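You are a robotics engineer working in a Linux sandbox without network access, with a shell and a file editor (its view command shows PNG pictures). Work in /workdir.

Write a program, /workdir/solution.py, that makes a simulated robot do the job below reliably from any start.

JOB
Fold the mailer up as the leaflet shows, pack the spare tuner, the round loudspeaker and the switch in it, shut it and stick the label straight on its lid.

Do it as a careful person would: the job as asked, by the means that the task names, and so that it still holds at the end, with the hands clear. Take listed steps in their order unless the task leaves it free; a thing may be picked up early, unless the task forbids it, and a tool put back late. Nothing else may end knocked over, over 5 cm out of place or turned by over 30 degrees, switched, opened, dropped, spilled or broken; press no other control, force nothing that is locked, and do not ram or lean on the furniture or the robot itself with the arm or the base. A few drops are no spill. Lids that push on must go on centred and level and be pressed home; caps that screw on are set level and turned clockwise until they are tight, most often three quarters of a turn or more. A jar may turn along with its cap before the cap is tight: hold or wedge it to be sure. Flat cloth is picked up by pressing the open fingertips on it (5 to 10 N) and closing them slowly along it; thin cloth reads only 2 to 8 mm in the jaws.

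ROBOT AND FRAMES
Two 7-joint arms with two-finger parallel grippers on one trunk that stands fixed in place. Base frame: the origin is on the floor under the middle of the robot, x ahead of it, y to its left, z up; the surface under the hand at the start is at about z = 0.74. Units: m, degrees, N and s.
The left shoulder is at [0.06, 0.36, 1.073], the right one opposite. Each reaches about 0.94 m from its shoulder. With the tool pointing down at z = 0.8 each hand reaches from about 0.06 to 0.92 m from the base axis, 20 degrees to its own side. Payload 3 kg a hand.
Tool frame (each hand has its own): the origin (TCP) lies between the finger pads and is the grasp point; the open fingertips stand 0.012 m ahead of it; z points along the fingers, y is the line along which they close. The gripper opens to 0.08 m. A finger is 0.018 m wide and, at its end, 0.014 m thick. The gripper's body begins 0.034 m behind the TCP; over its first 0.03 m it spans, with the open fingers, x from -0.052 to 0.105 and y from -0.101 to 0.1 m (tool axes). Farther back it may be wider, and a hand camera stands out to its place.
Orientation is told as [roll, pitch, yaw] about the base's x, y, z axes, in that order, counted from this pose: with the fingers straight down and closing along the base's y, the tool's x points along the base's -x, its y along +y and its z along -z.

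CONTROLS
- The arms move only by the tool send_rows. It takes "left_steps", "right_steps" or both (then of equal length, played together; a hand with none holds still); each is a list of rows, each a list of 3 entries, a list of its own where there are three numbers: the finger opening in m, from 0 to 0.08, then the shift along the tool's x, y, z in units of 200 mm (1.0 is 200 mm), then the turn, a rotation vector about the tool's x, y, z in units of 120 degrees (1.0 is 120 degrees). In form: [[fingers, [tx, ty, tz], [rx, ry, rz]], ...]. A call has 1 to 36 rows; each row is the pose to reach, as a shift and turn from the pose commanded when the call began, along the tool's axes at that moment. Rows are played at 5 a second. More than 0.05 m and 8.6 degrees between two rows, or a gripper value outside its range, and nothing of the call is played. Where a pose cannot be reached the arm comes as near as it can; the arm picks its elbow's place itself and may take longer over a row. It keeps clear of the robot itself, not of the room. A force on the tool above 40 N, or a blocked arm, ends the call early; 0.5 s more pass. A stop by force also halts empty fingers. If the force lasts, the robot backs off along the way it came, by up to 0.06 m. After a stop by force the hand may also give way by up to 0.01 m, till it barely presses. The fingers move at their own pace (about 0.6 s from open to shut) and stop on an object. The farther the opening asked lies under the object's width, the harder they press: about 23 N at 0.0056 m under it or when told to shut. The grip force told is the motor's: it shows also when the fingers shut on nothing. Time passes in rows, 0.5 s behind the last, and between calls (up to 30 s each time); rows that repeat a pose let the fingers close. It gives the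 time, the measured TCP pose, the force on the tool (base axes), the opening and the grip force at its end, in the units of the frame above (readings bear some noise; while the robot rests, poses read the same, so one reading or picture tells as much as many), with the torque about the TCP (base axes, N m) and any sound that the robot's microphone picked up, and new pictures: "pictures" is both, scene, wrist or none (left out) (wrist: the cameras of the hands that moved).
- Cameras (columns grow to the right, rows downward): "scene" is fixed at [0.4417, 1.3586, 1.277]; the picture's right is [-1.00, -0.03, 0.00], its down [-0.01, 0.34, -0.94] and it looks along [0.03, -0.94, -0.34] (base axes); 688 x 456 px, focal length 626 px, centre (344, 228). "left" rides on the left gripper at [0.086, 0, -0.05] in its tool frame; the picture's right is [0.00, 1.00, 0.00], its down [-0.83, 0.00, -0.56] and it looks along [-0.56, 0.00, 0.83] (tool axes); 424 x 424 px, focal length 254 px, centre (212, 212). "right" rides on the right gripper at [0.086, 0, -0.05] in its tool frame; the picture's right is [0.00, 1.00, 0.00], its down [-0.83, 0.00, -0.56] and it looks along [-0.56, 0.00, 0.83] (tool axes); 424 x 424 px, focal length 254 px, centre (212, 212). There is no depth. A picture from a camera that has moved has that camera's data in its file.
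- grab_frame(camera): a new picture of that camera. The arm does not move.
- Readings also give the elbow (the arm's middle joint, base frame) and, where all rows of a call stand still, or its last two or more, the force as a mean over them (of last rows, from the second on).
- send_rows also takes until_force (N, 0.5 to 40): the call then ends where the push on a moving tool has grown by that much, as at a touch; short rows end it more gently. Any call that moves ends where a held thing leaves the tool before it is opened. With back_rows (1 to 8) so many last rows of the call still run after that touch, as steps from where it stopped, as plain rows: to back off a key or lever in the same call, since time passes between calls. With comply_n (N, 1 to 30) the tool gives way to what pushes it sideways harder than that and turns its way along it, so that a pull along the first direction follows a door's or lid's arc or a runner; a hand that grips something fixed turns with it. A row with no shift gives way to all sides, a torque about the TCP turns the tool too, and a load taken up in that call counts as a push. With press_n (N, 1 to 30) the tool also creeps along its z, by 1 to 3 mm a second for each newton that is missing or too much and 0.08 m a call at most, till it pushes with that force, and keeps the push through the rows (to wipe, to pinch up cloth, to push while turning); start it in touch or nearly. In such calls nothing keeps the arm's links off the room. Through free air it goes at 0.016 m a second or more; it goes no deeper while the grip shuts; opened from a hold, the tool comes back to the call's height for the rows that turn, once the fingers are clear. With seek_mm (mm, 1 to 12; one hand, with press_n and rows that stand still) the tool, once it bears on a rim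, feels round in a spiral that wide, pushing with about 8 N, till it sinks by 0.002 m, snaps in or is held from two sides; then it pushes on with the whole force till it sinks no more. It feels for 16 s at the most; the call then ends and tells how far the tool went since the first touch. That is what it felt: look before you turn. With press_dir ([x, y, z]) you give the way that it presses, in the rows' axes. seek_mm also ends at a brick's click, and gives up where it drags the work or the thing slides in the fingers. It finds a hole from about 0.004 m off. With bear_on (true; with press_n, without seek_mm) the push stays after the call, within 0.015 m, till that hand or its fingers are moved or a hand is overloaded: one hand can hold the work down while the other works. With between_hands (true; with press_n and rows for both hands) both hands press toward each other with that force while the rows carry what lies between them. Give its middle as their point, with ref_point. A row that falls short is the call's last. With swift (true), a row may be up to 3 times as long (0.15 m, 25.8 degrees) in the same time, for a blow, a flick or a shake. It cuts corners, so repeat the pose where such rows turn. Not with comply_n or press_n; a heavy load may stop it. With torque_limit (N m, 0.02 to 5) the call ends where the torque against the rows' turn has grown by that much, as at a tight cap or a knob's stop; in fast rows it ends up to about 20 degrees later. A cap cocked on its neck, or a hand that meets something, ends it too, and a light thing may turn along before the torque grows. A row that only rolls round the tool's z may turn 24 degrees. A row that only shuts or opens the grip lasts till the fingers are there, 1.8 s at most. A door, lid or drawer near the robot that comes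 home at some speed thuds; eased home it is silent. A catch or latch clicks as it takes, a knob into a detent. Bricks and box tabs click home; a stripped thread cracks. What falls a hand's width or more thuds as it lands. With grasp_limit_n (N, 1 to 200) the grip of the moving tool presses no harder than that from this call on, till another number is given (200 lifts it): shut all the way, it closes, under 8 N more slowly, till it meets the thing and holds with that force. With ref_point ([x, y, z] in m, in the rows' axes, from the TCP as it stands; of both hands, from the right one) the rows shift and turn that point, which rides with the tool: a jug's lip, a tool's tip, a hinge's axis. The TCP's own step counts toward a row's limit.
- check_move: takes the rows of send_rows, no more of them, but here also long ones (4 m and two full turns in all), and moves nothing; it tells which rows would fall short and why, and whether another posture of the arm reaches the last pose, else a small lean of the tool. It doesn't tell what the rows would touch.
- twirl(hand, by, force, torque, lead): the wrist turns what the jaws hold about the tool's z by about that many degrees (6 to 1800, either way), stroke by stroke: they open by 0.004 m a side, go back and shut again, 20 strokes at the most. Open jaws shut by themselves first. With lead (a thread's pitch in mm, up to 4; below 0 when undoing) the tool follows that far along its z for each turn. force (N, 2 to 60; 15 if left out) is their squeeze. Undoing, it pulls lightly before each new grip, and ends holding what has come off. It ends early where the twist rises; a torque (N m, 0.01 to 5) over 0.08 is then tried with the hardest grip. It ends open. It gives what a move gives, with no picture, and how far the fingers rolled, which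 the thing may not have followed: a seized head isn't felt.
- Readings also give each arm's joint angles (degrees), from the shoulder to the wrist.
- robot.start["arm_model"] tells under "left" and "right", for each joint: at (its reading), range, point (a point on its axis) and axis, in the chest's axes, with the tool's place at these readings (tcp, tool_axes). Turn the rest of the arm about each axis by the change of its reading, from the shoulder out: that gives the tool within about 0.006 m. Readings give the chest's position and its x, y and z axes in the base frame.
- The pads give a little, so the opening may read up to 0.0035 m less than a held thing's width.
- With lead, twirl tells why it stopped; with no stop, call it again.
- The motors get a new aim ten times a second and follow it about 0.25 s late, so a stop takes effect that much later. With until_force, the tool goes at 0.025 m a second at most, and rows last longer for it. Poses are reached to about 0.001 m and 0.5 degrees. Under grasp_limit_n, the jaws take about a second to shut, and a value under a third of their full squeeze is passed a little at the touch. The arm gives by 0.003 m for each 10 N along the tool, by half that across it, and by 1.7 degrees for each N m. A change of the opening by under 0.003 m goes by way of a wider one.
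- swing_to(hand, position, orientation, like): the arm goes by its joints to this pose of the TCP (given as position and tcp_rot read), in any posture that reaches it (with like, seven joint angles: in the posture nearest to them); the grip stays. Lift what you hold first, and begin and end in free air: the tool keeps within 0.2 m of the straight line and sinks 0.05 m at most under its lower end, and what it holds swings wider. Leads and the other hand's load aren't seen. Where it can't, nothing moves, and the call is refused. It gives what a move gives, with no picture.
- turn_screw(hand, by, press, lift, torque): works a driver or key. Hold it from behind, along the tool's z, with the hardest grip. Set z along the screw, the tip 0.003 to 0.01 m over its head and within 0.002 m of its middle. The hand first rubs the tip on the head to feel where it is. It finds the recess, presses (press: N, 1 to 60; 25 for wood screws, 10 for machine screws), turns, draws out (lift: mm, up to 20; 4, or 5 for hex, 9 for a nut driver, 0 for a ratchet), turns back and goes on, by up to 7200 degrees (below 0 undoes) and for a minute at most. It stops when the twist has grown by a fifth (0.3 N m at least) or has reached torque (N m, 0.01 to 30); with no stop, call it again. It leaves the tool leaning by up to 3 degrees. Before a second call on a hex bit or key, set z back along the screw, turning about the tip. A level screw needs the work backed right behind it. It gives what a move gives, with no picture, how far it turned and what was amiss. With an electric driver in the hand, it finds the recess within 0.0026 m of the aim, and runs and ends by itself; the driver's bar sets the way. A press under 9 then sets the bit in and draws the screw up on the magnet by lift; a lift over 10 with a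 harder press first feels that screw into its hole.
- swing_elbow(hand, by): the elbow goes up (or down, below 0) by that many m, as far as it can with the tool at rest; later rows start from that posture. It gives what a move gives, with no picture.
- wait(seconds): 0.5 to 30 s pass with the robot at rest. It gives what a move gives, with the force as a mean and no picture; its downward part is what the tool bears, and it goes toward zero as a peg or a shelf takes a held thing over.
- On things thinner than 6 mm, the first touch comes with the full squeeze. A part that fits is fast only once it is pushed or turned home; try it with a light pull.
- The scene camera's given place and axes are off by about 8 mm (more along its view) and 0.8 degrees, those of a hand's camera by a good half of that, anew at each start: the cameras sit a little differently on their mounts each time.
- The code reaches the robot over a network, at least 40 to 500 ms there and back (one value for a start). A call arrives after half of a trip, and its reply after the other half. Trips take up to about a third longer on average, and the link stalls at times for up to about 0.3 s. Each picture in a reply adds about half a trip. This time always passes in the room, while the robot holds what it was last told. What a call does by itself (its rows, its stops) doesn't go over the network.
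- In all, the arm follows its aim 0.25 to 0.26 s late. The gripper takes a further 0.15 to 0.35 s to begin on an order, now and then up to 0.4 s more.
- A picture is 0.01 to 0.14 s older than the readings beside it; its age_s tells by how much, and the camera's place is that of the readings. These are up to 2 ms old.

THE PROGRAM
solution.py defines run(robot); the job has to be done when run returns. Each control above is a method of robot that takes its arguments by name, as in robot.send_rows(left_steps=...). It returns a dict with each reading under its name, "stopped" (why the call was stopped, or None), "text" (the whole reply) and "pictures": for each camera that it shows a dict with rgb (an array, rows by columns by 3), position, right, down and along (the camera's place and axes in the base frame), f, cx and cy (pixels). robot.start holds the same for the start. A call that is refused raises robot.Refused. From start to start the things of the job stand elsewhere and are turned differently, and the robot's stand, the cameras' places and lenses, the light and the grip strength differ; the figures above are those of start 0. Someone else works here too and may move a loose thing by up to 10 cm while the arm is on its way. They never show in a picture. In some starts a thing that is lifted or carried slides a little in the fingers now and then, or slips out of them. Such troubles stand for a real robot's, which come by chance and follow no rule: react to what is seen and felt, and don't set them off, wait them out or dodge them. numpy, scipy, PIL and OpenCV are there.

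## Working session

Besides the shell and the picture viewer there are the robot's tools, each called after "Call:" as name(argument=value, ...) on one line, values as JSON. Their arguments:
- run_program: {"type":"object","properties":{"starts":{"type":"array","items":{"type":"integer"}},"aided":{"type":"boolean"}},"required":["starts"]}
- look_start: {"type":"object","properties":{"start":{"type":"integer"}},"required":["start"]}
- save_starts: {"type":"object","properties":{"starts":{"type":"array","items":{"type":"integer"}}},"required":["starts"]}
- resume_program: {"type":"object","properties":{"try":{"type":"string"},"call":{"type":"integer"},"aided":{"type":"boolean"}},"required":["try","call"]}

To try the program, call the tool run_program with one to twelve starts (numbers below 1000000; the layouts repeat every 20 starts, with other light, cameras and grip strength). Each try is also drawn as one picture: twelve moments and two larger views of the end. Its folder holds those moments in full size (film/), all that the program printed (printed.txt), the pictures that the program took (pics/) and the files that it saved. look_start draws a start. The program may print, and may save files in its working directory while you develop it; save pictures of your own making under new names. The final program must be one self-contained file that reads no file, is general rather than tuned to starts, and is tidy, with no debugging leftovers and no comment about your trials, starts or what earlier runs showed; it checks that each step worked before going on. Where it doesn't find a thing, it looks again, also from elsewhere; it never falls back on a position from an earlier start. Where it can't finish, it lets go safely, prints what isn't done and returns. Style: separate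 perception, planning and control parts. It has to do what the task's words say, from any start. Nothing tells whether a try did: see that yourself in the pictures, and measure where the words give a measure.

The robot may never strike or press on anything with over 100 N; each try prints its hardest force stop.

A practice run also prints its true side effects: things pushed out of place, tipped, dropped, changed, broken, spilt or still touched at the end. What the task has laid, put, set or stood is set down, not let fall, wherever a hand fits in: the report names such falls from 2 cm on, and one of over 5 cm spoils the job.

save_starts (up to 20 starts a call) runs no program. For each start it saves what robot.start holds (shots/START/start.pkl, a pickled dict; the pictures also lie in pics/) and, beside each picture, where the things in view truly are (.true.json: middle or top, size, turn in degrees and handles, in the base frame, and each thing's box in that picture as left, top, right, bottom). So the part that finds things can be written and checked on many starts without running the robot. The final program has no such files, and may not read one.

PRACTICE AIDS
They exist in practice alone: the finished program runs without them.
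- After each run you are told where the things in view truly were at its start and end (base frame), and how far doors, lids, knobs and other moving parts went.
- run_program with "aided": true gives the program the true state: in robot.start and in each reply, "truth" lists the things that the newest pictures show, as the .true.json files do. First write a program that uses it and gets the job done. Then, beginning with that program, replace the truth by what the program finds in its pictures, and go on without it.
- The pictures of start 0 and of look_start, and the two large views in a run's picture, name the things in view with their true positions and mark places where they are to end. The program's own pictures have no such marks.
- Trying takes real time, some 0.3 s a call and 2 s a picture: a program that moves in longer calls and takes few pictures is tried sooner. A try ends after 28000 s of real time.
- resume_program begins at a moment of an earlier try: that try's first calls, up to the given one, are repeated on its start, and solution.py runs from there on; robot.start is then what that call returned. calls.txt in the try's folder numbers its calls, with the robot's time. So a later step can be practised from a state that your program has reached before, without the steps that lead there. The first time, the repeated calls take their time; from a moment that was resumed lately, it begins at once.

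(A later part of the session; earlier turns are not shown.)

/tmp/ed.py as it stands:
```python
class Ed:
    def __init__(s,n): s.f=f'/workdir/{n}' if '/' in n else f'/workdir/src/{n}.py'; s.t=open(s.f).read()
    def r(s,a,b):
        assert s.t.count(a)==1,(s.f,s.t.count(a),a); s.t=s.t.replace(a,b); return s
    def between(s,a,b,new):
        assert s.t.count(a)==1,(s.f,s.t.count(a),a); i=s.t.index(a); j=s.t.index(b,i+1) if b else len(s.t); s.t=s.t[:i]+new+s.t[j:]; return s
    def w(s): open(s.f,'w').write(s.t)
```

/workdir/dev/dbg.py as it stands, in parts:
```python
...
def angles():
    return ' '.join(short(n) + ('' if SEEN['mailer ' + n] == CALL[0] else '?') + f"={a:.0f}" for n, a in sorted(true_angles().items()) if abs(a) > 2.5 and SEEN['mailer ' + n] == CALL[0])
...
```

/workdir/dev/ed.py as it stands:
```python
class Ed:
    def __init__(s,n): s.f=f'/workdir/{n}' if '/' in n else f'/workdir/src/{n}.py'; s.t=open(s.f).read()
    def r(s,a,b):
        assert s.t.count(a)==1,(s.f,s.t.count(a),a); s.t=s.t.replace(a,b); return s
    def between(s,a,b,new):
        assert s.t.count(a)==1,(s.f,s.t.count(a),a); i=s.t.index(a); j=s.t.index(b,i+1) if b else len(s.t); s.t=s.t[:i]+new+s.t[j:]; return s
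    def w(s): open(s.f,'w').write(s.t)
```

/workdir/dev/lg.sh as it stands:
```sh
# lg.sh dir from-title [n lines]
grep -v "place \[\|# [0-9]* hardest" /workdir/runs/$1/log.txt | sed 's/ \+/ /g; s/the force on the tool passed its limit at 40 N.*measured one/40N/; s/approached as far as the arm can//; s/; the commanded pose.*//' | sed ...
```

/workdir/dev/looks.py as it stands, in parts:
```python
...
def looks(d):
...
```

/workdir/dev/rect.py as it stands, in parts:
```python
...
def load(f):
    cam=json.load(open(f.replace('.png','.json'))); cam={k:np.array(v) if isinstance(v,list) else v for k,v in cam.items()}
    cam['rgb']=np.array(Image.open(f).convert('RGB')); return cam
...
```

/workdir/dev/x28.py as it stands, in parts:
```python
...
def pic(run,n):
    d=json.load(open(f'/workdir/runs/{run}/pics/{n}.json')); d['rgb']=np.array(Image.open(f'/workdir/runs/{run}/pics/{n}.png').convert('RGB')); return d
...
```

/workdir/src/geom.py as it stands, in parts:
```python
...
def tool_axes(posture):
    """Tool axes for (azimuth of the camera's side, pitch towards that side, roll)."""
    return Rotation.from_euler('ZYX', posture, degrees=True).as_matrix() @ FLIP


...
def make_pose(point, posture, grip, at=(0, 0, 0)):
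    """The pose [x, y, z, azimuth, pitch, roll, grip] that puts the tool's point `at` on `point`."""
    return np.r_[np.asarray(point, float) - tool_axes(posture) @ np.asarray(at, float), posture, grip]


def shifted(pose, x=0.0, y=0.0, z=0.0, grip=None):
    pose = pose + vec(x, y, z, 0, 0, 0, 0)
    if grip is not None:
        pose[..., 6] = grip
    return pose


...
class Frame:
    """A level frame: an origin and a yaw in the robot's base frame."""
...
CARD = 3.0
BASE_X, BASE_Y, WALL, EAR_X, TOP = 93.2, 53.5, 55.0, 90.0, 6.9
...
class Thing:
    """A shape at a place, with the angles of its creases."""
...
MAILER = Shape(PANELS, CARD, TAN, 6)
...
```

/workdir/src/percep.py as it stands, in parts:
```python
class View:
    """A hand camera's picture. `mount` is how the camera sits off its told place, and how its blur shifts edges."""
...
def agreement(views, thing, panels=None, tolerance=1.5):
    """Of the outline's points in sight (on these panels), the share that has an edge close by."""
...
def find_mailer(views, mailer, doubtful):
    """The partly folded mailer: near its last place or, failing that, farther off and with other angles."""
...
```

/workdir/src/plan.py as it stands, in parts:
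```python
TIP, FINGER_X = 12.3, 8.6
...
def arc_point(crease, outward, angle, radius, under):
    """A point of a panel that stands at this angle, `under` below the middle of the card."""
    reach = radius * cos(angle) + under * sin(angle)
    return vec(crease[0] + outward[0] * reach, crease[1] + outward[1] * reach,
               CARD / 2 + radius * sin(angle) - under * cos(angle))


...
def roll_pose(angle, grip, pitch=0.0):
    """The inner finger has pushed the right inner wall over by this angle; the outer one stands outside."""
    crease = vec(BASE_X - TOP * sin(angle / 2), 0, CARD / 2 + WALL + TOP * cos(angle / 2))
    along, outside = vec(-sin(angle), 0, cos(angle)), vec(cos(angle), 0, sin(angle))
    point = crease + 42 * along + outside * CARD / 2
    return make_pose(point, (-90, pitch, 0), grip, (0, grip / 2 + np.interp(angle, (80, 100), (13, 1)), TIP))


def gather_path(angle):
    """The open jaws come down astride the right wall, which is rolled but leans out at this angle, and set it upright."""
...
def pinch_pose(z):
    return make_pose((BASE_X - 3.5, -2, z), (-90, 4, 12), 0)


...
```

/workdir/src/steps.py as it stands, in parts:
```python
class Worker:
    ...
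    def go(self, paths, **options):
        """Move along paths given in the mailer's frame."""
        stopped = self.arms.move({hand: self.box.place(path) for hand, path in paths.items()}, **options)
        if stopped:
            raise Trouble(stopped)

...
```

Call:
run_program(starts=[109,106,50,56], aided=true)

```text
start 109: the program ran to its end; ended at 1322 s after 594 calls; force stops 6, the hardest at 44 N; side effects: none; picture: runs/093_start109/film.png
truly, at the start (base frame, m): mailer middle [0.345, 0.073, 0.741], turned -83.0 degrees; spare tuner middle [0.432, 0.495, 0.753], turned 65.0 degrees; mailer inside top [0.349, 0.074, 0.743], turned -83.0 degrees; round loudspeaker middle [0.402, 0.42, 0.757], turned -25.0 degrees; switch middle [0.369, 0.347, 0.755], turned -25.0 degrees; label middle [0.432, -0.363, 0.815], turned -104.0 degrees; mailer right lid wing middle [0.517, -0.009, 0.741], turned to 0.0 degrees (shut 90.0, open 0.0); mailer right back ear middle [0.438, -0.03, 0.741], turned to 0.0 degrees (shut 90.0, open 0.0); mailer lid middle [0.504, 0.092, 0.741], turned to -0.0 degrees (shut 90.0, open 0.0); mailer back wall middle [0.426, 0.083, 0.741], turned to -0.0 degrees (shut 90.0, open 0.0); mailer tuck flap middle [0.579, 0.102, 0.741], turned to -0.0 degrees (shut 90.0, open 0.0); mailer right outer wall middle [0.36, -0.047, 0.741], turned to -0.0 degrees (shut 90.0, open 0.0); mailer right wall top middle [0.363, -0.078, 0.741], turned to 0.0 degrees (shut 90.0, open 0.0); mailer right inner wall middle [0.367, -0.108, 0.741], turned to 0.0 degrees (shut 90.0, open 0.0); mailer left lid wing middle [0.493, 0.194, 0.741], turned to 0.0 degrees (shut 90.0, open 0.0); order board middle [0.402, 0.42, 0.743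], turned -25.0 degrees
truly, at the end (base frame, m): mailer middle [0.435, 0.104, 0.741], turned -110.0 degrees; spare tuner middle [0.432, 0.495, 0.753], turned 65.0 degrees; mailer inside top [0.439, 0.103, 0.743], turned -110.0 degrees; round loudspeaker middle [0.402, 0.42, 0.757], turned -25.0 degrees; switch middle [0.369, 0.347, 0.755], turned -25.0 degrees; label middle [0.432, -0.363, 0.815], turned -104.0 degrees; mailer tuck flap middle [0.505, 0.078, 0.923], turned to 0.2 degrees (shut 90.0, open 0.0); mailer left lid wing middle [0.532, 0.177, 0.849], turned to 0.1 degrees (shut 90.0, open 0.0); mailer lid middle [0.497, 0.081, 0.848], turned to -0.2 degrees (shut 90.0, open 0.0); mailer left wall top middle [0.466, 0.189, 0.797], turned to 83.9 degrees (shut 90.0, open 0.0); mailer left inner wall middle [0.465, 0.185, 0.77], turned to 95.3 degrees (shut 90.0, open 0.0); mailer left front ear middle [0.435, 0.2, 0.77], turned to 89.4 degrees (shut 90.0, open 0.0); mailer left outer wall middle [0.467, 0.192, 0.769], turned to 89.4 degrees (shut 90.0, open 0.0); mailer left back ear middle [0.497, 0.177, 0.77], turned to 89.4 degrees (shut 90.0, open 0.0); mailer right lid wing middle [0.461, -0.014, 0.849], turned to 0.3 degrees (shut 90.0, open 0.0); mailer front wall middle [0.382, 0.124, 0.769], turned to 83.7 degrees (shut 90.0, open 0.0)
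truly, parts that move: mailer right lid wing turns from 90 (shut) to 0 (open) degrees: 0 at the start, 0 to 0.7 on the way, 0.3 at the end; mailer right back ear turns from 90 (shut) to 0 (open) degrees: 0 at the start, -1.2 to 159.4 on the way, 93.5 at the end; mailer lid turns from 90 (shut) to 0 (open) degrees: -0 at the start, -0.3 to 12.7 on the way, -0.2 at the end; mailer back wall turns from 90 (shut) to 0 (open) degrees: -0 at the start, -0.1 to 90.7 on the way, 83.5 at the end; mailer tuck flap turns from 90 (shut) to 0 (open) degrees: -0 at the start, -0 to 2.5 on the way, 0.2 at the end; mailer right outer wall turns from 90 (shut) to 0 (open) degrees: -0 at the start, -0 to 90.8 on the way, 37.1 at the end; mailer right wall top turns from 90 (shut) to 0 (open) degrees: 0 at the start, 0 to 66.8 on the way, 26.7 at the end; mailer right inner wall turns from 90 (shut) to 0 (open) degrees: 0 at the start, 0 to 119.2 on the way, 69.9 at the end
close the right side: not as it should be: right outer wall
close the left side: not as it should be: left outer wall
close the left side: not as it should be: left outer wall
close the left side: not as it should be: left outer wall

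start 106: the program ran to its end; ended at 1250 s after 543 calls; force stops 14, the hardest at 46 N; side effects: none; picture: runs/093_start106/film.png
truly, at the start (base frame, m): mailer middle [0.381, -0.037, 0.741], turned -117.0 degrees; spare tuner middle [0.29, 0.207, 0.753], turned -135.0 degrees; round loudspeaker middle [0.344, 0.266, 0.757], turned 135.0 degrees; switch middle [0.4, 0.323, 0.755], turned 135.0 degrees; label middle [0.424, -0.388, 0.815], turned -81.0 degrees; mailer leaflet middle [0.733, -0.047, 0.873], turned -79.0 degrees; mailer tuck flap middle [0.591, -0.144, 0.741], turned to -0.0 degrees (shut 90.0, open 0.0); mailer lid middle [0.523, -0.11, 0.741], turned to -0.0 degrees (shut 90.0, open 0.0); mailer left lid wing middle [0.571, -0.02, 0.741], turned to 0.0 degrees (shut 90.0, open 0.0); mailer right lid wing middle [0.478, -0.201, 0.741], turned to 0.0 degrees (shut 90.0, open 0.0); mailer left inner wall middle [0.464, 0.125, 0.741], turned to 0.0 degrees (shut 90.0, open 0.0); mailer left wall top middle [0.45, 0.098, 0.741], turned to 0.0 degrees (shut 90.0, open 0.0); order board middle [0.344, 0.266, 0.743], turned 135.0 degrees; mailer back wall middle [0.453, -0.074, 0.741], turned to -0.0 degrees (shut 90.0, open 0.0); label feeder middle [0.474, -0.38, 0.777], turned -81.0 degrees; mailer left outer wall middle [0.436, 0.071, 0.741], turned to -0.0 degrees (shut 90.0, open 0.0)
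truly, at the end (base frame, m): mailer middle [0.525, -0.138, 0.741], turned -48.0 degrees; spare tuner middle [0.29, 0.207, 0.753], turned -135.0 degrees; round loudspeaker middle [0.344, 0.266, 0.757], turned 135.0 degrees; switch middle [0.4, 0.323, 0.755], turned 135.0 degrees; label middle [0.424, -0.388, 0.815], turned -81.0 degrees; mailer tuck flap middle [0.587, -0.082, 0.922], turned to 1.5 degrees (shut 90.0, open 0.0); mailer lid middle [0.578, -0.09, 0.847], turned to 1.3 degrees (shut 90.0, open 0.0); mailer left lid wing middle [0.51, -0.014, 0.848], turned to 0.1 degrees (shut 90.0, open 0.0); mailer right lid wing middle [0.647, -0.165, 0.848], turned to -1.4 degrees (shut 90.0, open 0.0); mailer leaflet middle [0.746, -0.046, 0.873], turned -79.0 degrees; label feeder middle [0.474, -0.38, 0.777], turned -81.0 degrees; mailer back wall middle [0.568, -0.099, 0.769], turned to 79.5 degrees (shut 90.0, open 0.0); mailer left back ear middle [0.492, -0.049, 0.771], turned to 93.7 degrees (shut 90.0, open 0.0); mailer right inner wall middle [0.598, -0.218, 0.808], turned to 69.4 degrees (shut 90.0, open 0.0); mailer right back ear middle [0.612, -0.181, 0.771], turned to 89.4 degrees (shut 90.0, open 0.0); mailer left front ear middle [0.438, -0.092, 0.77], turned to 83.1 degrees (shut 90.0, open 0.0)
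truly, parts that move: mailer tuck flap turns from 90 (shut) to 0 (open) degrees: -0 at the start, -0 to 10.7 on the way, 1.5 at the end; mailer lid turns from 90 (shut) to 0 (open) degrees: -0 at the start, -0 to 12.8 on the way, 1.3 at the end; mailer left lid wing turns from 90 (shut) to 0 (open) degrees: 0 at the start, 0 to 0.2 on the way, 0.1 at the end; mailer right lid wing turns from 90 (shut) to 0 (open) degrees: 0 at the start, -1.4 to 0.7 on the way, -1.4 at the end; mailer left inner wall turns from 90 (shut) to 0 (open) degrees: 0 at the start, 0 to 0.2 on the way, 0.1 at the end; mailer left wall top turns from 90 (shut) to 0 (open) degrees: 0 at the start, -0.1 to 0.1 on the way, 0.1 at the end; mailer back wall turns from 90 (shut) to 0 (open) degrees: -0 at the start, -0.1 to 91 on the way, 79.5 at the end; mailer left outer wall turns from 90 (shut) to 0 (open) degrees: -0 at the start, -0 to 1.2 on the way, 0.3 at the end
close the right side: not as it should be: right outer wall
close the right side: stopped in row 8 (right hand): the force on the tool passed its limit at 46 N (the readings are from after the stop); the commanded pose is now the measured one
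close the right side: not as it should be: right outer wall
close the right side: stopped in row 14 (right hand): the force on the tool passed its limit at 44 N (the readings are from after the stop); the commanded pose is now the measured one
close the right side: right hand out of reach, approached as far as the arm can
close the right side: stopped in row 13 (right hand): the force on the tool passed its limit at 41 N (the readings are from after the stop); the commanded pose is now the measured one

start 50: the program ran to its end; ended at 1222 s after 597 calls; force stops 9, the hardest at 44 N; side effects: none; picture: runs/093_start50/film.png
truly, at the start (base frame, m): mailer middle [0.482, -0.186, 0.741], turned -10.0 degrees; spare tuner middle [0.616, 0.339, 0.753], turned 98.0 degrees; mailer inside top [0.482, -0.182, 0.743], turned -10.0 degrees; round loudspeaker middle [0.631, 0.26, 0.757], turned 8.0 degrees; switch middle [0.643, 0.181, 0.755], turned 8.0 degrees; label middle [0.456, -0.449, 0.815], turned -75.0 degrees; order board middle [0.631, 0.26, 0.743], turned 8.0 degrees; mailer right front ear middle [0.578, -0.285, 0.741], turned to -0.0 degrees (shut 90.0, open 0.0); mailer right wall top middle [0.631, -0.214, 0.741], turned to 0.0 degrees (shut 90.0, open 0.0); mailer right inner wall middle [0.661, -0.219, 0.741], turned to 0.0 degrees (shut 90.0, open 0.0); mailer right outer wall middle [0.601, -0.208, 0.741], turned to -0.0 degrees (shut 90.0, open 0.0); label feeder middle [0.504, -0.437, 0.777], turned -75.0 degrees; mailer front wall middle [0.467, -0.265, 0.741], turned to 0.0 degrees (shut 90.0, open 0.0); mailer right back ear middle [0.607, -0.128, 0.741], turned to 0.0 degrees (shut 90.0, open 0.0); mailer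 tuck flap middle [0.525, 0.046, 0.741], turned to -0.0 degrees (shut 90.0, open 0.0); mailer leaflet middle [0.835, -0.1, 0.873], turned -92.0 degrees
truly, at the end (base frame, m): mailer middle [0.46, -0.107, 0.741], turned -110.0 degrees; spare tuner middle [0.616, 0.339, 0.753], turned 98.0 degrees; mailer inside top [0.464, -0.108, 0.743], turned -110.0 degrees; round loudspeaker middle [0.632, 0.261, 0.757], turned 8.0 degrees; switch middle [0.644, 0.182, 0.755], turned 8.0 degrees; label middle [0.456, -0.449, 0.815], turned -75.0 degrees; mailer tuck flap middle [0.536, -0.134, 0.922], turned to 1.3 degrees (shut 90.0, open 0.0); mailer left lid wing middle [0.56, -0.035, 0.848], turned to 0.7 degrees (shut 90.0, open 0.0); mailer lid middle [0.526, -0.131, 0.847], turned to 1.4 degrees (shut 90.0, open 0.0); label feeder middle [0.504, -0.437, 0.777], turned -75.0 degrees; mailer left back ear middle [0.522, -0.036, 0.771], turned to 94.8 degrees (shut 90.0, open 0.0); mailer right lid wing middle [0.492, -0.227, 0.848], turned to -0.7 degrees (shut 90.0, open 0.0); mailer left front ear middle [0.46, -0.01, 0.77], turned to 87.1 degrees (shut 90.0, open 0.0); mailer back wall middle [0.515, -0.127, 0.769], turned to 80.3 degrees (shut 90.0, open 0.0); mailer front wall middle [0.407, -0.088, 0.769], turned to 84.7 degrees (shut 90.0, open 0.0); mailer right inner wall middle [0.424, -0.208, 0.807], turned to 68.5 degrees (shut 90.0, open 0.0)
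truly, parts that move: mailer right front ear turns from 90 (shut) to 0 (open) degrees: -0 at the start, -0.9 to 161.4 on the way, 91.9 at the end; mailer right wall top turns from 90 (shut) to 0 (open) degrees: 0 at the start, 0 to 66.7 on the way, 24.2 at the end; mailer right inner wall turns from 90 (shut) to 0 (open) degrees: 0 at the start, 0 to 115 on the way, 68.5 at the end; mailer right outer wall turns from 90 (shut) to 0 (open) degrees: -0 at the start, -0 to 90.6 on the way, 51.1 at the end; mailer front wall turns from 90 (shut) to 0 (open) degrees: 0 at the start, 0 to 141.6 on the way, 84.7 at the end; mailer right back ear turns from 90 (shut) to 0 (open) degrees: 0 at the start, -1.2 to 157.9 on the way, 86.6 at the end; mailer tuck flap turns from 90 (shut) to 0 (open) degrees: -0 at the start, -0 to 8.4 on the way, 1.3 at the end; mailer back wall turns from 90 (shut) to 0 (open) degrees: -0 at the start, -0.1 to 89.6 on the way, 80.3 at the end
close the right side: not as it should be: right outer wall
close the right side: stopped in row 17 (right hand): the force on the tool passed its limit at 44 N (the readings are from after the stop); the commanded pose is now the measured one
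close the right side: not as it should be: right outer wall
close the right side: not as it should be: right outer wall
close the right side: not as it should be: right outer wall
close the right side: not as it should be: right outer wall

start 56: the program ran to its end; ended at 1019 s after 416 calls; force stops 0; side effects: none; picture: runs/093_start56/film.png
truly, at the start (base frame, m): mailer middle [0.436, -0.097, 0.741], turned -15.0 degrees; spare tuner middle [0.423, 0.311, 0.753], turned -158.0 degrees; mailer inside top [0.437, -0.093, 0.743], turned -15.0 degrees; round loudspeaker middle [0.495, 0.346, 0.757], turned 112.0 degrees; switch middle [0.569, 0.377, 0.755], turned 112.0 degrees; label middle [0.436, -0.42, 0.815], turned -99.0 degrees; mailer right front ear middle [0.525, -0.202, 0.741], turned to -0.0 degrees (shut 90.0, open 0.0); mailer right inner wall middle [0.612, -0.143, 0.741], turned to 0.0 degrees (shut 90.0, open 0.0); mailer right wall top middle [0.583, -0.135, 0.741], turned to 0.0 degrees (shut 90.0, open 0.0); mailer right outer wall middle [0.553, -0.127, 0.741], turned to -0.0 degrees (shut 90.0, open 0.0); mailer front wall middle [0.415, -0.175, 0.741], turned to 0.0 degrees (shut 90.0, open 0.0); label feeder middle [0.486, -0.427, 0.777], turned -99.0 degrees; mailer right back ear middle [0.566, -0.048, 0.741], turned to 0.0 degrees (shut 90.0, open 0.0); order board middle [0.495, 0.346, 0.743], turned 112.0 degrees; mailer back wall middle [0.456, -0.018, 0.741], turned to -0.0 degrees (shut 90.0, open 0.0); mailer leaflet middle [0.832, -0.035, 0.873], turned -91.0 degrees
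truly, at the end (base frame, m): mailer middle [0.512, -0.015, 0.741], turned -90.0 degrees; spare tuner middle [0.423, 0.311, 0.753], turned -158.0 degrees; mailer inside top [0.516, -0.015, 0.743], turned -90.0 degrees; round loudspeaker middle [0.495, 0.346, 0.757], turned 112.0 degrees; switch middle [0.569, 0.377, 0.755], turned 112.0 degrees; label middle [0.436, -0.42, 0.815], turned -99.0 degrees; mailer tuck flap middle [0.57, -0.015, 0.924], turned to 1.0 degrees (shut 90.0, open 0.0); mailer left lid wing middle [0.569, 0.087, 0.849], turned to 0.1 degrees (shut 90.0, open 0.0); mailer lid middle [0.569, -0.015, 0.848], turned to 0.5 degrees (shut 90.0, open 0.0); mailer left wall top middle [0.512, 0.076, 0.796], turned to 92.9 degrees (shut 90.0, open 0.0); mailer left outer wall middle [0.512, 0.079, 0.769], turned to 89.5 degrees (shut 90.0, open 0.0); mailer right lid wing middle [0.568, -0.117, 0.849], turned to 0.4 degrees (shut 90.0, open 0.0); mailer front wall middle [0.458, -0.014, 0.769], turned to 90.0 degrees (shut 90.0, open 0.0); mailer back wall middle [0.566, -0.015, 0.769], turned to 88.0 degrees (shut 90.0, open 0.0); mailer right wall top middle [0.512, -0.105, 0.797], turned to 88.7 degrees (shut 90.0, open 0.0); label feeder middle [0.486, -0.427, 0.777], turned -99.0 degrees
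truly, parts that move: mailer right front ear turns from 90 (shut) to 0 (open) degrees: -0 at the start, -13.3 to 161.3 on the way, 89.5 at the end; mailer right inner wall turns from 90 (shut) to 0 (open) degrees: 0 at the start, 0 to 118.9 on the way, 90.5 at the end; mailer right wall top turns from 90 (shut) to 0 (open) degrees: 0 at the start, 0 to 90.2 on the way, 88.7 at the end; mailer right outer wall turns from 90 (shut) to 0 (open) degrees: -0 at the start, -0 to 90.5 on the way, 89.5 at the end; mailer front wall turns from 90 (shut) to 0 (open) degrees: 0 at the start, 0 to 142.7 on the way, 90 at the end; mailer right back ear turns from 90 (shut) to 0 (open) degrees: 0 at the start, -1.2 to 159.1 on the way, 89.5 at the end; mailer back wall turns from 90 (shut) to 0 (open) degrees: -0 at the start, -0.1 to 88.3 on the way, 88 at the end; mailer right lid wing turns from 90 (shut) to 0 (open) degrees: 0 at the start, 0 to 0.7 on the way, 0.4 at the end
close the right side: not as it should be: right outer wall
```

```bash
cd /workdir; for s in 109 106 50 56; do echo "### $s"; W=135 sh dev/lg.sh 093_start$s 'start the right cr' 300 | grep -E "==|LOCATED|TROUBLE|GAVE|gathered|no lock|clicks|  ?# " | grep -v "heard\|== press" | head -22; done
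```

```text
### 109
== start the right crease call 217 clock 539.4
[237] LOCATED 0.94 d(-0.6,-0.3,-0.0) row=26/27
== close the right side call 237 clock 589.0
 # 265 stopped in row 7 (right hand): the held thing left the tool
[267] ('no lock', 0) r:[91.2 -1.6 32.5] F[0.3 -0.3 0.3] g13.1 | d(1.9,-1.4,0.3) z0 bw=88 fw=84 rbe=90 rfe=90 riw=118 row=90 rwt=62
[281] LOCATED 0.88 d(-0.9,-0.6,-0.0) row=52/49 rwt=38/63
[305] gathered r:[64.8 0.3 60.7] F[1. -0.3 0.1] g64.3 l:[-72.2 -53. 41.4] F[0.4 -0.3 6.2] g3.0 | d(-2.2,0.9,0.2) z0 bw=76 fw=90 lbe=95 
 # 306 stopped in row 5 (right hand): 40N
 # 319 stopped in row 7 (right hand): 40N
 # 320 stopped in row 19 (right hand): the force on the tool passed its limit at 42 N (the readings are from after the stop)
 # 325 stopped in row 2 (right hand): the force on the tool passed its limit at 41 N (the readings are from after the stop)
 # 326 stopped in row 11 (right hand): the force on the tool passed its limit at 44 N (the readings are from after the stop)
[351] LOCATED 0.79 d(-0.5,-0.8,-0.1) row=51/100 rwt=27/90 riw=71/90
 clicks 0
== start the left crease call 374 clock 893.1
[395] LOCATED 0.81 d(-0.7,-0.8,-0.3) row=50/116 rwt=27/90 riw=71/90 low=22/23
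== close the left side call 395 clock 945.2
 # 401 stopped in row 1 (right hand): the held thing left the tool
 # 417 stopped in row 4 (left hand): the held thing left the tool
 # 419 stopped in row 3 (left hand): the held thing left the tool
[423] ('no lock', 0) l:[-90.5 -1.7 32.7] F[-0.3 0.1 0.8] g12.7 | d(-1.3,0.9,0.0) z0 bw=81 fw=84 lbe=90 lfe=90 liw=119 low=90 lwt=60 rfe
[433] LOCATED 0.76 d(-0.1,-0.5,0.2) row=40/101 rwt=31/90 riw=70/90 low=52/50 lwt=38/63
### 106
== start the right crease call 228 clock 579.5
[247] LOCATED 0.91 d(-0.3,0.4,-0.1) row=26/27
== close the right side call 247 clock 628.4
 # 278 stopped in row 6 (right hand): the held thing left the tool
[280] ('no lock', 0) r:[90.8 -1.1 34. ] F[-1.2 -0.3 2.7] g12.8 | d(1.3,-0.7,0.5) z-0 bw=88 fw=84 rbe=90 rfe=90 riw=116 row=90 rwt=64
[294] LOCATED 0.83 d(-0.1,-0.3,-0.2) rwt=39/63 row=52/47
[318] gathered r:[64.9 -0.4 60.1] F[0.3 0.6 0.1] g64.1 l:[-72.3 -53.5 41.9] F[0.5 -1. 9.3] g2.8 | d(0.7,-0.0,-0.1) z0 bw=74 fw=90 lbe=9
 # 330 stopped in row 5 (right hand): the force on the tool passed its limit at 43 N (the readings are from after the stop)
 # 331 stopped in row 8 (right hand): the force on the tool passed its limit at 44 N (the readings are from after the stop)
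 # 332 stopped in row 8 (right hand): the force on the tool passed its limit at 46 N (the readings are from after the stop)
TROUBLE stopped in row 8 (right hand): the force on the tool passed its limit at 46 N (the readings are from after the stop)
[345] LOCATED 0.87 d(-0.4,-0.2,0.0) rwt=16/63 row=52/46
[369] gathered r:[65.3 -0.7 61.2] F[0.9 0.1 -0.1] g64.0 l:[-72.9 -53.4 41.1] F[-0.4 -0.6 6.2] g3.0 | d(-0.9,0.2,0.1) z0 bw=75 fw=90 lbe
 # 386 stopped in row 3 (right hand): the force on the tool passed its limit at 44 N (the readings are from after the stop)
 # 387 stopped in row 12 (right hand): the held thing left the tool
 # 390 stopped in row 4 (right hand): 40N
[413] LOCATED 0.82 d(-0.7,-0.3,-0.0) rwt=23/63 row=52/49
[437] gathered r:[64.9 -0.3 59.9] F[0.5 0.1 -0. ] g64.0 l:[-72.1 -53.3 41.8] F[-0.2 -0.3 4.7] g2.8 | d(-0.6,0.1,-0.2) z0 bw=74 fw=90 lb
 # 438 stopped in row 6 (right hand): 40N
 # 444 left hand out of reach, : row 2 (row 2: the arm would meet the other arm; short by 0.005 m and 0.0 degrees)
 # 445 left hand out of reach, : row 1 (row 1: the arm would meet the other arm; short by 0.028 m and 6.0 degrees)
 # 453 stopped in row 4 (right hand): the force on the tool passed its limit at 46 N (the readings are from after the stop)
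### 50
== start the right crease call 217 clock 513.2
[237] LOCATED 0.88 d(-0.7,0.1,0.3) row=27/27
== close the right side call 237 clock 560.8
[266] ('no lock', 0) r:[90.7 -1.4 32.2] F[0.2 -0.2 0.3] g12.3 | d(1.3,-0.8,0.2) z0 bw=88 fw=85 rbe=90 rfe=90 riw=115 row=90 rwt=65
[280] LOCATED 0.82 d(-0.1,-0.2,0.1) rwt=38/63 row=52/48
[304] gathered r:[63.6 1.1 61.2] F[1.1 -0.1 -0.5] g64.5 l:[-71.5 -52.9 41.8] F[0.2 -1. 8.4] g2.8 | d(-1.0,0.8,0.1) z0 bw=76 fw=90 lbe=9
 # 305 stopped in row 5 (right hand): 40N
 # 320 stopped in row 2 (right hand): 40N
 # 321 stopped in row 18 (right hand): the force on the tool passed its limit at 42 N (the readings are from after the stop)
 # 322 stopped in row 17 (right hand): the force on the tool passed its limit at 44 N (the readings are from after the stop)
TROUBLE stopped in row 17 (right hand): the force on the tool passed its limit at 44 N (the readings are from after the stop)
[335] LOCATED 0.81 d(-0.8,-0.7,-0.0) rwt=18/63 row=52/45
[357] gathered r:[64.7 -0.6 61. ] F[0.7 -0.2 0.2] g63.6 l:[-71. -54. 41.9] F[-0. -0.8 6.3] g2.5 | d(-3.6,0.1,0.2) z0 bw=74 fw=90 lbe=95
[397] LOCATED 0.77 d(-0.5,-1.1,-0.4) rwt=22/63 row=52/44
[420] gathered r:[64.8 0.5 60.6] F[0.7 0.1 -0. ] g64.0 l:[-71.8 -54.1 41.7] F[0.2 0.8 8.3] g2.6 | d(-0.3,0.1,0.2) z0 bw=75 fw=90 lbe=95
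 # 435 stopped in row 8 (right hand): 40N
[464] LOCATED 0.75 d(-0.8,-1.6,-0.4) rwt=22/63 row=51/43
[488] gathered r:[64.7 0.9 60.8] F[0.7 -0.1 -0.2] g64.0 l:[-71.3 -53.4 40.3] F[0.6 0. 4.2] g2.8 | d(-3.3,0.3,0.1) z0 bw=73 fw=90 lbe=95
 # 489 stopped in row 7 (right hand): 40N
 # 504 stopped in row 5 (right hand): 40N
[533] LOCATED 0.78 d(-0.3,-0.3,-0.1) rwt=22/63 row=52/41
[555] gathered r:[66.4 -0.3 60. ] F[1. 0.3 -0.5] g64.0 l:[-71.8 -53.1 42.6] F[0.2 -1.5 7.7] g2.7 | d(0.5,0.8,0.2) z0 bw=75 fw=90 lbe=95
### 56
== start the right crease call 214 clock 549.2
[234] LOCATED 0.92 d(-0.8,-0.7,0.1) row=27/27
== close the right side call 234 clock 600.0
 # 262 stopped in row 7 (right hand): the held thing left the tool
[264] ('no lock', 0) r:[90.3 -1.1 33.7] F[0. -0.3 2.8] g12.8 | d(1.1,-0.4,0.7) z-0 bw=88 fw=85 rbe=90 rfe=90 riw=117 row=90 rwt=62
[278] LOCATED 0.87 d(-0.6,-1.1,0.1) rwt=39/63 row=52/48
[300] gathered r:[65.2 0.1 60.5] F[0.6 -0.3 -0.1] g64.3 l:[-71.5 -52.7 42.2] F[0.8 -0.7 7.5] g2.6 | d(-0.7,1.0,0.1) z0 bw=77 fw=90 lbe=
 # 314 stopped in row 6 (right hand): the held thing left the tool
[336] LOCATED 0.88 d(-0.3,-0.9,0.0) row=90/91
 clicks 2
== start the left crease call 347 clock 849.6
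[368] LOCATED 0.89 d(-0.8,-0.6,0.1) low=26/27
== close the left side call 368 clock 902.3
 # 391 stopped in row 5 (left hand): the held thing left the tool
 # 394 stopped in row 3 (left hand): the held thing left the tool
[396] ('no lock', 2) l:[-90.6 -0.9 34. ] F[0.1 -0.2 0.4] g13.1 | d(-1.6,1.2,0.4) z0 bw=88 fw=90 lbe=90 lfe=90 liw=98 low=90 lwt=82 riw=
[406] LOCATED 0.88 d(-1.1,-1.0,-0.4) low=90/90
 clicks 2
```

```bash
cd /workdir; for s in 109 106 56; do echo "### $s"; W=200 sh dev/lg.sh 093_start$s 'close the right side' 300 | sed -n '/gathered/,/LOCATED/p' | sed 's/ lbe=[0-9]*\| lfe=[0-9]*//g' | grep -v "posture\|split\|refused" | head -19 | cut -c1-175; done
```

```text
### 109
[305] gathered r:[64.8 0.3 60.7] F[1. -0.3 0.1] g64.3 l:[-72.2 -53. 41.4] F[0.4 -0.3 6.2] g3.0 | d(-2.2,0.9,0.2) z0 bw=76 fw=90 rbe=89 rfe=89 riw=70 row=85 rwt=38
 # 306 stopped in row 5 (right hand): 40N
[307] (132, 40) r:[73.9 0.2 56.7] F[4.3 -3. 24.9] g51.5 l:[-72.5 -53.2 41.4] F[-0.3 0. 5.1] g3.0 | d(-2.3,0.9,0.1) z-0 fw=90 rbe=90 rfe=89 riw=108 row=82 rwt=8
[309] (113, 49) r:[74.1 -0. 57. ] F[1.3 1.4 0.8] g51.6 l:[-72.6 -53. 41.3] F[-0.6 -0.9 6.1] g3.0 | d(-2.4,0.7,0.1) z0 fw=90 rbe=88 rfe=89 riw=108 row=82 rwt=7
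[318] (143, 34) r:[74.1 0.5 56. ] F[1.8 -2.4 35.9] g51.5 l:[-49.6 68.6 206.3] F[0.4 0.2 0.4] g0.0 | d(-7.5,1.0,-0.1) z0 bw=88 fw=84 rbe=88 rfe=87 riw=109 row=77 rwt=12
 # 319 stopped in row 7 (right hand): 40N
 # 320 stopped in row 19 (right hand): the force on the tool passed its limit at 42 N (the readings are from after the stop)
[321] (31, 28) r:[73.3 0.5 52. ] F[-8.3 -0.8 38.4] g51.7 | d(-5.0,1.4,-0.5) z0 bw=89 fw=85 rbe=89 rfe=88 riw=111 row=81 rwt=16
[322] (24, 20) r:[76.6 0.3 51.4] F[-10. 0.7 36.5] g51.8 | d(-2.7,1.6,-0.5) z6 bw=89 fw=86 rbe=89 rfe=88 riw=115 row=82 rwt=13
[323] (16, 12) r:[80.7 0.4 51.2] F[-10.4 -0.1 34. ] g51.8 | d(0.5,1.4,-0.3) z12 bw=89 fw=86 rbe=89 rfe=88 riw=119 row=84 rwt=11
[324] ('pinch', 32, 0) r:[82.6 0.4 50.4] F[-2.9 -1. 38. ] g51.7 | d(2.2,1.9,-0.7) z16 bw=89 fw=86 rbe=89 rfe=89 riw=119 row=84 rwt=13
 # 325 stopped in row 2 (right hand): the force on the tool passed its limit at 41 N (the readings are from after the stop)
 # 326 stopped in row 11 (right hand): the force on the tool passed its limit at 44 N (the readings are from after the stop)
[327] ('pinch', 29, 0) r:[89.2 -1.6 29.6] F[1.4 -0.5 0.1] g35.1 | d(2.7,4.8,-3.0) z20 bw=89 fw=84 rbe=90 rfe=90 riw=88 row=83 rwt=28
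[328] ('pinch', 24.0, 0) r:[88.3 -1.4 27.3] F[3.6 -1.5 5.4] g34.3 | d(2.6,4.7,-3.1) z20 bw=90 fw=84 rbe=90 rfe=90 riw=89 row=84 rwt=28
[329] ('pinch', np.float64(21.0), 0) r:[87.7 -1.4 26.9] F[3.2 -0.5 9.4] g34.0 | d(2.6,4.7,-3.1) z20 bw=90 fw=84 rbe=90 rfe=90 riw=90 row=84 rwt=28
[330] ('pinch', np.float64(18.0), 0) r:[87.5 -1.2 26. ] F[4.3 -2.2 14.1] g33.6 | d(2.4,5.4,-3.2) z20 bw=90 fw=84 rbe=90 rfe=90 riw=90 row=84 rwt=28
[331] ('pinch', np.float64(15.0), 0) r:[87.2 -0.9 25.4] F[5.1 -1.9 18.4] g33.6 | d(2.0,5.6,-3.2) z20 bw=90 fw=84 rbe=90 rfe=90 riw=92 row=84 rwt=26
[332] ('pinch', np.float64(12.0), 0) r:[86.4 -0.4 24.5] F[7.6 -2.7 23.7] g33.1 | d(1.6,6.4,-3.5) z20 bw=90 fw=84 rbe=90 rfe=90 riw=93 row=84 rwt=25
### 106
[318] gathered r:[64.9 -0.4 60.1] F[0.3 0.6 0.1] g64.1 l:[-72.3 -53.5 41.9] F[0.5 -1. 9.3] g2.8 | d(0.7,-0.0,-0.1) z0 bw=74 fw=90 rbe=89 rfe=89 riw=69 row=88 rwt=38
[319] (132, 40) r:[74.3 -0.7 57.1] F[3.8 -4.2 28.9] g51.3 l:[-72.4 -53.6 41.9] F[0.3 -0.1 8.1] g2.8 | d(0.6,0.1,-0.0) z-0 fw=90 rbe=89 rfe=89 riw=111 row=85 rwt=3
[321] (113, 49) r:[73.6 0.1 57.5] F[1.1 -1.1 0.8] g51.3 l:[-72.4 -53.4 41.9] F[-0.2 -1.1 8.8] g2.7 | d(0.3,0.4,0.2) z-0 fw=90 rbe=89 rfe=89 riw=110 row=85 rwt=3
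 # 330 stopped in row 5 (right hand): the force on the tool passed its limit at 43 N (the readings are from after the stop)
 # 331 stopped in row 8 (right hand): the force on the tool passed its limit at 44 N (the readings are from after the stop)
 # 332 stopped in row 8 (right hand): the force on the tool passed its limit at 46 N (the readings are from after the stop)
TROUBLE stopped in row 8 (right hand): the force on the tool passed its limit at 46 N (the readings are from after the stop)
 BAD SWING 336 mailer [1. 5. 0.] left [ 16.1 3.4 12. 122.8 17.6 50.3 -82.6] [ 49.3 -59.9 -44.7 156.7 -38.7 77.3 34. ]
[345] LOCATED 0.87 d(-0.4,-0.2,0.0) rwt=16/63 row=52/46
[369] gathered r:[65.3 -0.7 61.2] F[0.9 0.1 -0.1] g64.0 l:[-72.9 -53.4 41.1] F[-0.4 -0.6 6.2] g3.0 | d(-0.9,0.2,0.1) z0 bw=75 fw=90 rbe=89 rfe=89 riw=69 row=86 rwt=23
[370] (132, 40) r:[74.1 -0.4 56.9] F[4.4 -0.8 26.4] g53.3 l:[-72.9 -53.4 41.1] F[-0.7 -0.1 5.8] g3.0 | d(-1.2,0.4,0.2) z-0 fw=90 rbe=89 rfe=89 riw=96 row=82 rwt=4
[372] (113, 49) r:[73.5 0.2 57.4] F[1.3 -0.7 -0.1] g53.3 l:[-73. -53.1 41.1] F[-0.7 -0.8 8. ] g3.0 | d(-1.4,0.8,0.4) z0 fw=90 rbe=89 rfe=89 riw=95 row=83 rwt=4
[381] (143, 34) r:[74.9 0.4 51.9] F[5.1 2.7 30.8] g53.2 l:[-49.2 67.4 205.7] F[-0. 0.1 0.2] g0.0 | d(-18.2,1.0,0.3) z-0 bw=89 fw=84 rbe=89 rfe=87 riw=97 row=63 rwt=22
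[382] (31, 28) r:[71.1 -0. 51. ] F[-13.7 1.6 35.2] g53.0 | d(-15.1,1.6,-0.5) z-0 bw=90 fw=88 rbe=89 rfe=105 riw=104 row=72 rwt=15
[383] (24, 20) r:[75.4 -0.4 50.7] F[-11.9 1.6 32.4] g53.0 | d(-11.0,1.2,-0.6) z-0 bw=89 fw=89 rbe=89 rfe=103 riw=105 row=72 rwt=15
[384] (16, 12) r:[80.4 -0.9 50.6] F[-11.1 1. 34. ] g53.1 | d(-6.1,0.4,-0.5) z-0 bw=89 fw=89 rbe=89 rfe=101 riw=108 row=72 rwt=12
[385] ('pinch', 32, 0) r:[80.7 -0.9 50.6] F[-7.9 0.5 35.5] g53.3 | d(-6.0,0.3,-0.5) z-0 bw=89 fw=89 rbe=89 rfe=98 riw=108 row=72 rwt=13
 # 386 stopped in row 3 (right hand): the force on the tool passed its limit at 44 N (the readings are from after the stop)
 # 387 stopped in row 12 (right hand): the held thing left the tool
### 56
[300] gathered r:[65.2 0.1 60.5] F[0.6 -0.3 -0.1] g64.3 l:[-71.5 -52.7 42.2] F[0.8 -0.7 7.5] g2.6 | d(-0.7,1.0,0.1) z0 bw=77 fw=90 rbe=89 rfe=89 riw=70 row=87 rwt=39
[301] (132, 40) r:[76. -0. 44.8] F[0.8 0.3 0.5] g40.2 l:[-71.5 -52.7 42.2] F[0.7 -0.7 7.3] g2.6 | d(-0.4,0.8,-0.1) z0 bw=77 fw=90 rbe=89 rfe=90 riw=87 row=88 rwt=47
[303] (113, 49) r:[74.2 0.3 57.5] F[0.8 -0.1 0. ] g49.5 l:[-71.6 -52.6 42.2] F[0.4 -0.4 7.5] g2.6 | d(-1.0,1.0,0.1) z0 fw=90 rbe=88 rfe=90 riw=76 row=85 rwt=41
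[311] (143, 34) r:[77.8 -0.3 37.9] F[0. -0.3 0.3] g33.8 l:[-49.9 68.8 206.8] F[0.1 0.1 0.1] g0.0 | d(-2.7,-1.4,1.9) z0 bw=88 fw=86 rbe=89 rfe=89 riw=98 row=87 rwt=49
[312] (31, 28) r:[83.2 -1.6 31.2] F[0.1 -0.1 0.2] g25.3 | d(-1.0,-2.0,2.0) z0 bw=88 fw=86 rbe=89 rfe=89 riw=108 row=89 rwt=57
[313] (24, 20) r:[87.5 -2. 31.2] F[0. 0.2 -0. ] g19.9 | d(0.9,-1.6,1.2) z-0 bw=88 fw=85 rbe=90 rfe=89 riw=112 row=90 rwt=59
 # 314 stopped in row 6 (right hand): the held thing left the tool
[315] (16, 12) r:[90.7 -2.1 32.9] F[1.3 -0.4 1.1] g12.4 | d(1.2,0.1,0.4) z0 bw=88 fw=85 rbe=90 rfe=90 riw=119 row=90 rwt=61
[316] ('pinch', 32, 0) r:[89.3 -1.8 32.6] F[0.6 -0.1 3. ] g12.3 | d(0.0,0.5,0.2) z-0 bw=88 fw=85 l=3 rbe=90 rfe=90 riw=118 row=90 rwt=62
[317] ('pinch', 29, 0) r:[89.1 -1.6 32.2] F[0.9 0.2 8.9] g12.9 | d(0.0,0.5,0.3) z-0 bw=88 fw=85 l=3 rbe=90 rfe=90 riw=118 row=90 rwt=62
[318] ('pinch', 24.0, 0) r:[88.8 -2.1 27.5] F[0.8 0.4 9. ] g12.9 | d(-0.8,0.3,0.2) z-0 bw=88 fw=85 rbe=90 rfe=90 riw=117 row=90 rwt=62
[319] ('pinch', np.float64(21.0), 0) r:[88.5 -2. 26.9] F[2.8 -1.1 13.8] g12.8 | d(-0.8,0.3,0.3) z-0 bw=88 fw=85 rbe=90 rfe=90 riw=114 row=90 rwt=65
[320] ('pinch', np.float64(18.0), 0) r:[88.5 -2. 26.5] F[3.1 -3.4 18.4] g13.0 | d(-0.9,0.4,0.3) z0 bw=88 fw=85 rbe=90 rfe=90 riw=110 row=90 rwt=70
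 # 321 heard: click, click
[321] ('pinch', np.float64(15.0), 2) r:[88.3 -1.7 25. ] F[4.3 -4.9 23.6] g13.9 | d(-0.9,0.6,0.2) z0 bw=88 fw=85 rbe=90 rfe=90 riw=100 row=90 rwt=81
[336] LOCATED 0.88 d(-0.3,-0.9,0.0) row=90/91
```

```bash
cd /workdir; cat > /tmp/e7.py <<'EOF'
exec(open('/workdir/dev/ed.py').read())
p=Ed('percep')
p.r('''    for angle, share in product(range(0, 101, 4), (0, 1) if beyond else (0,)):
        roll = dict.fromkeys(beyond, share * np.interp(angle, (60, 84), (63, 90)))
        bent, score = Thing(thing.shape, thing.frame, {**thing.angles, name: angle, **roll}), 0.0
''','''    rolls = ((0, 0), (30, 70), (63, 63), (90, 90)) if beyond else ((),)
    for angle, roll in product(range(0, 93 if beyond else 101, 4), rolls):
        bent, score = Thing(thing.shape, thing.frame, {**thing.angles, name: angle, **dict(zip(beyond, roll))}), 0.0
''').w()
q=Ed('plan')
q.between("def gather_path(angle):","def pinch_pose(z):",'''def gather_path():
    """The outer finger sets the sprung right wall upright; the hand rolls, so that the inner one comes over the inner wall."""
    path = []
    for angle, gap, roll, grip in ((49, 10, 0, 80), (62, 0, 5, 80), (75, 0, 10, 76), (88, 0, 16, 72), (88, 0, 16, 51)):
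        rim = arc_point((BASE_X, 0), (1, 0), angle, WALL, CARD / 2) + (gap, 0, -7 - gap / 3)
        path.append(make_pose(rim, (-90, 0, roll), grip, (0, -grip / 2, TIP)))
    return [shifted(path[0], z=20), *path]


''').w()
e=Ed('steps')
e.r("gather_path(self.angles[side + ' outer wall'])","gather_path()")
e.r("            self.go({side: path[1:]}, speed=30, rest=2)\n","            self.go({side: path[1:]}, speed=30, rest=3)\n")
e.r("{wall: (78, 102)}","{wall: (82, 97)}")
e.w()
EOF
python /tmp/e7.py; python dev/final.py; cat > dev/x30.py <<'EOF'
exec(open('/workdir/dev/x28.py').read().split('for run,cal')[0])
np.set_printoptions(precision=1,suppress=True)
for p in [*gather_path(),roll_pose(112,50)]:
    A=tool_axes(p[3:6]); print(p[[0,2,5,6]],'outer',(p[:3]+A@(0,-p[6]/2,TIP))[[0,2]],'inner',(p[:3]+A@(0,p[6]/2,TIP))[[0,2]])
import glob
for d in sorted(glob.glob('/workdir/runs/093*')):
    run=d.split('/')[-1]
    print(run, len(glob.glob(d+'/pics/*_left.png')))
print(open(d+'/looks.txt').readline()[:1500])
EOF
python dev/x30.py | cut -c1-700; grep -h "LOCATED" runs/08[7-9]*/log.txt runs/090*/log.txt | grep -oE "(row|low)=(8|9)[0-9]/[0-9]+" | cut -d/ -f2 | sort -n | uniq -c | tr '\n' ' '; sed -n 70p dev/dbg.py
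```

```text
once: []
unknown: set() set()
2078 lines; long: []
[100.4  64.    0.   80. ] outer [140.4  51.7] inner [60.4 51.7]
[100.4  44.    0.   80. ] outer [140.4  31.7] inner [60.4 31.7]
[79.4 51.1  5.  80. ] outer [120.3  42.4] inner [40.6 35.4]
[69.3 52.8 10.  76. ] outer [108.9  47.2] inner [34. 34.]
[58.6 51.3 16.  72. ] outer [96.6 49.4] inner [27.4 29.6]
[68.7 54.2 16.  51. ] outer [96.6 49.4] inner [47.6 35.4]
[74.  58.3  0.  50. ] outer [99. 46.] inner [49. 46.]
093_start106 27
093_start109 29
093_start50 27
093_start56 23
{"call": 63, "clock": 121.9, "aim": {"left": [443.95215883273005, 23.15733747743728, 1074.0882686470584, 90.0, 5.000000000000007, 0.0, 80.0], "right": [345.65825360547154, -435.47544651960186, 1055.0, 165.1997599546881, 0.0, 0.0, 0.0]}, "box": [[436.24491939135385, -97.40140731842797, 740.0], 345.1133285246636], "truth": {"mailer": {"name": "mailer", "centre": [0.437, -0.096, 0.742], "size": [0.186, 0.107, 0.003], "yaw": -15.0, "tilt": 0, "foot_top_z": [0.74, 0.743]}, "spare tuner": {"name": "spare tuner", "centre": [0.423, 0.311, 0.753], "size": [0.04, 0.071, 0.015], "yaw": -158.0, "tilt": 0, "foot_top_z": [0.746, 0.761]}, "mailer inside": {"name": "mailer inside", "top": [0.438, -0.092, 0.
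     19 90      11 91     with open('looks.txt', 'a') as f: print(json.dumps(dict(dump(self), true=[true_box().origin.tolist(), true_box().yaw] if TRUTH else None, before=BEFORE, places=[v.position.tolist() for v in views]), default=float), file=f)
```

```bash
cd /workdir; cat > /tmp/e8.py <<'EOF'
exec(open('/workdir/dev/ed.py').read())
Ed('plan').r("make_pose(rim, (-90, 0, roll), grip","make_pose(rim, (-90, 0, -roll), grip").w()
Ed('steps').r("{wall: (82, 97)}","{wall: (84, 96)}").w()
EOF
python /tmp/e8.py; python dev/final.py; cat > dev/x30.py <<'EOF'
exec(open('/workdir/dev/x28.py').read().split('for run,cal')[0])
np.set_printoptions(precision=1,suppress=True)
for p in [*gather_path(),roll_pose(112,50)]:
    A=tool_axes(p[3:6]); print(p[[0,2,5,6]],'outer',(p[:3]+A@(0,-p[6]/2,TIP))[[0,2]],'inner',(p[:3]+A@(0,p[6]/2,TIP))[[0,2]])
import glob
for d in sorted(glob.glob('/workdir/runs/093*')):
    run=d.split('/')[-1]
    P=[(f.split('/')[-1][:-5],1000*np.array(json.load(open(f))['position'])) for f in sorted(glob.glob(d+'/pics/*_left.json')+glob.glob(d+'/pics/*_right.json'))]
    out=[]; k0=0
    for L in map(json.loads,open(d+'/looks.txt')):
        B=L['before']; ks=[]
        for p in L['places']:
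            k=next(k for k in range(k0,len(P)) if np.linalg.norm(P[k][1]-p)<0.3); ks.append(k); k0=k+1
        if not any('outer' in n for n in B['doubtful']): continue
        V=[View(pic(run,P[k][0]),np.array(L['mounts'][P[k][0].split('_')[1]])) for k in ks]
        f=find_mailer(V,Thing(MAILER,Frame(*L['box']),L['angles']),list(B['doubtful'])); n=list(B['doubtful'])[0]; s=n.split()[0]
        T=L['truth'].get('mailer '+n,{})
        out.append('%d:%s %s->%.0f/%.0f/%.0f %.2f'%(L['call'],s[0],round(T.get('angle',T.get('turned_to',-1))) if T else '?',f.angles[n],f.angles.get(s+' wall top',0),f.angles.get(s+' inner wall',0),agreement(V,f)))
    print(run,' | '.join(out))
print(T)
EOF
python dev/x30.py | cut -c1-500
```

```text
once: []
unknown: set() set()
2078 lines; long: []
[100.4  64.    0.   80. ] outer [140.4  51.7] inner [60.4 51.7]
[100.4  44.    0.   80. ] outer [140.4  31.7] inner [60.4 31.7]
[81.6 58.1 -5.  80. ] outer [120.3  42.4] inner [40.6 49.3]
[ 73.6  65.9 -10.   76. ] outer [108.9  47.2] inner [34.  60.4]
[ 65.4  71.2 -16.   72. ] outer [96.6 49.4] inner [27.4 69.3]
[ 75.5  68.3 -16.   51. ] outer [96.6 49.4] inner [47.6 63.5]
[74.  58.3  0.  50. ] outer [99. 46.] inner [49. 46.]
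093_start106 247:r -1->27/0/0 0.91 | 294:r -1->47/63/63 0.83 | 345:r -1->46/63/63 0.87 | 413:r -1->52/30/70 0.88 | 468:r -1->43/63/63 0.79 | 488:r -1->46/63/63 0.84 | 543:r -1->31/90/90 0.75
093_start109 237:r -1->27/0/0 0.94 | 281:r -1->49/63/63 0.88 | 351:r -1->100/90/90 0.79 | 395:l -1->23/0/0 0.81 | 433:l -1->50/63/63 0.76 | 485:l -1->53/63/63 0.74 | 537:l -1->53/63/63 0.78 | 585:l -1->91/30/70 0.75
093_start50 237:r -1->27/0/0 0.88 | 280:r -1->48/63/63 0.82 | 335:r -1->45/63/63 0.81 | 397:r -1->44/63/63 0.77 | 464:r -1->43/63/63 0.75 | 533:r -1->42/30/70 0.80 | 597:r -1->47/63/63 0.77
093_start56 234:r -1->27/0/0 0.92 | 278:r -1->48/63/63 0.87 | 336:r -1->91/90/90 0.88 | 368:l -1->27/0/0 0.89 | 406:l -1->90/90/90 0.88
{'name': 'mailer left outer wall', 'centre': [0.512, 0.079, 0.769], 'moves': 'turns', 'axis': [1.0, 0.0, 0.0], 'pivot': [0.512, 0.079, 0.741], 'now': 89.5, 'shut_open': [90.0, 0.0]}
```

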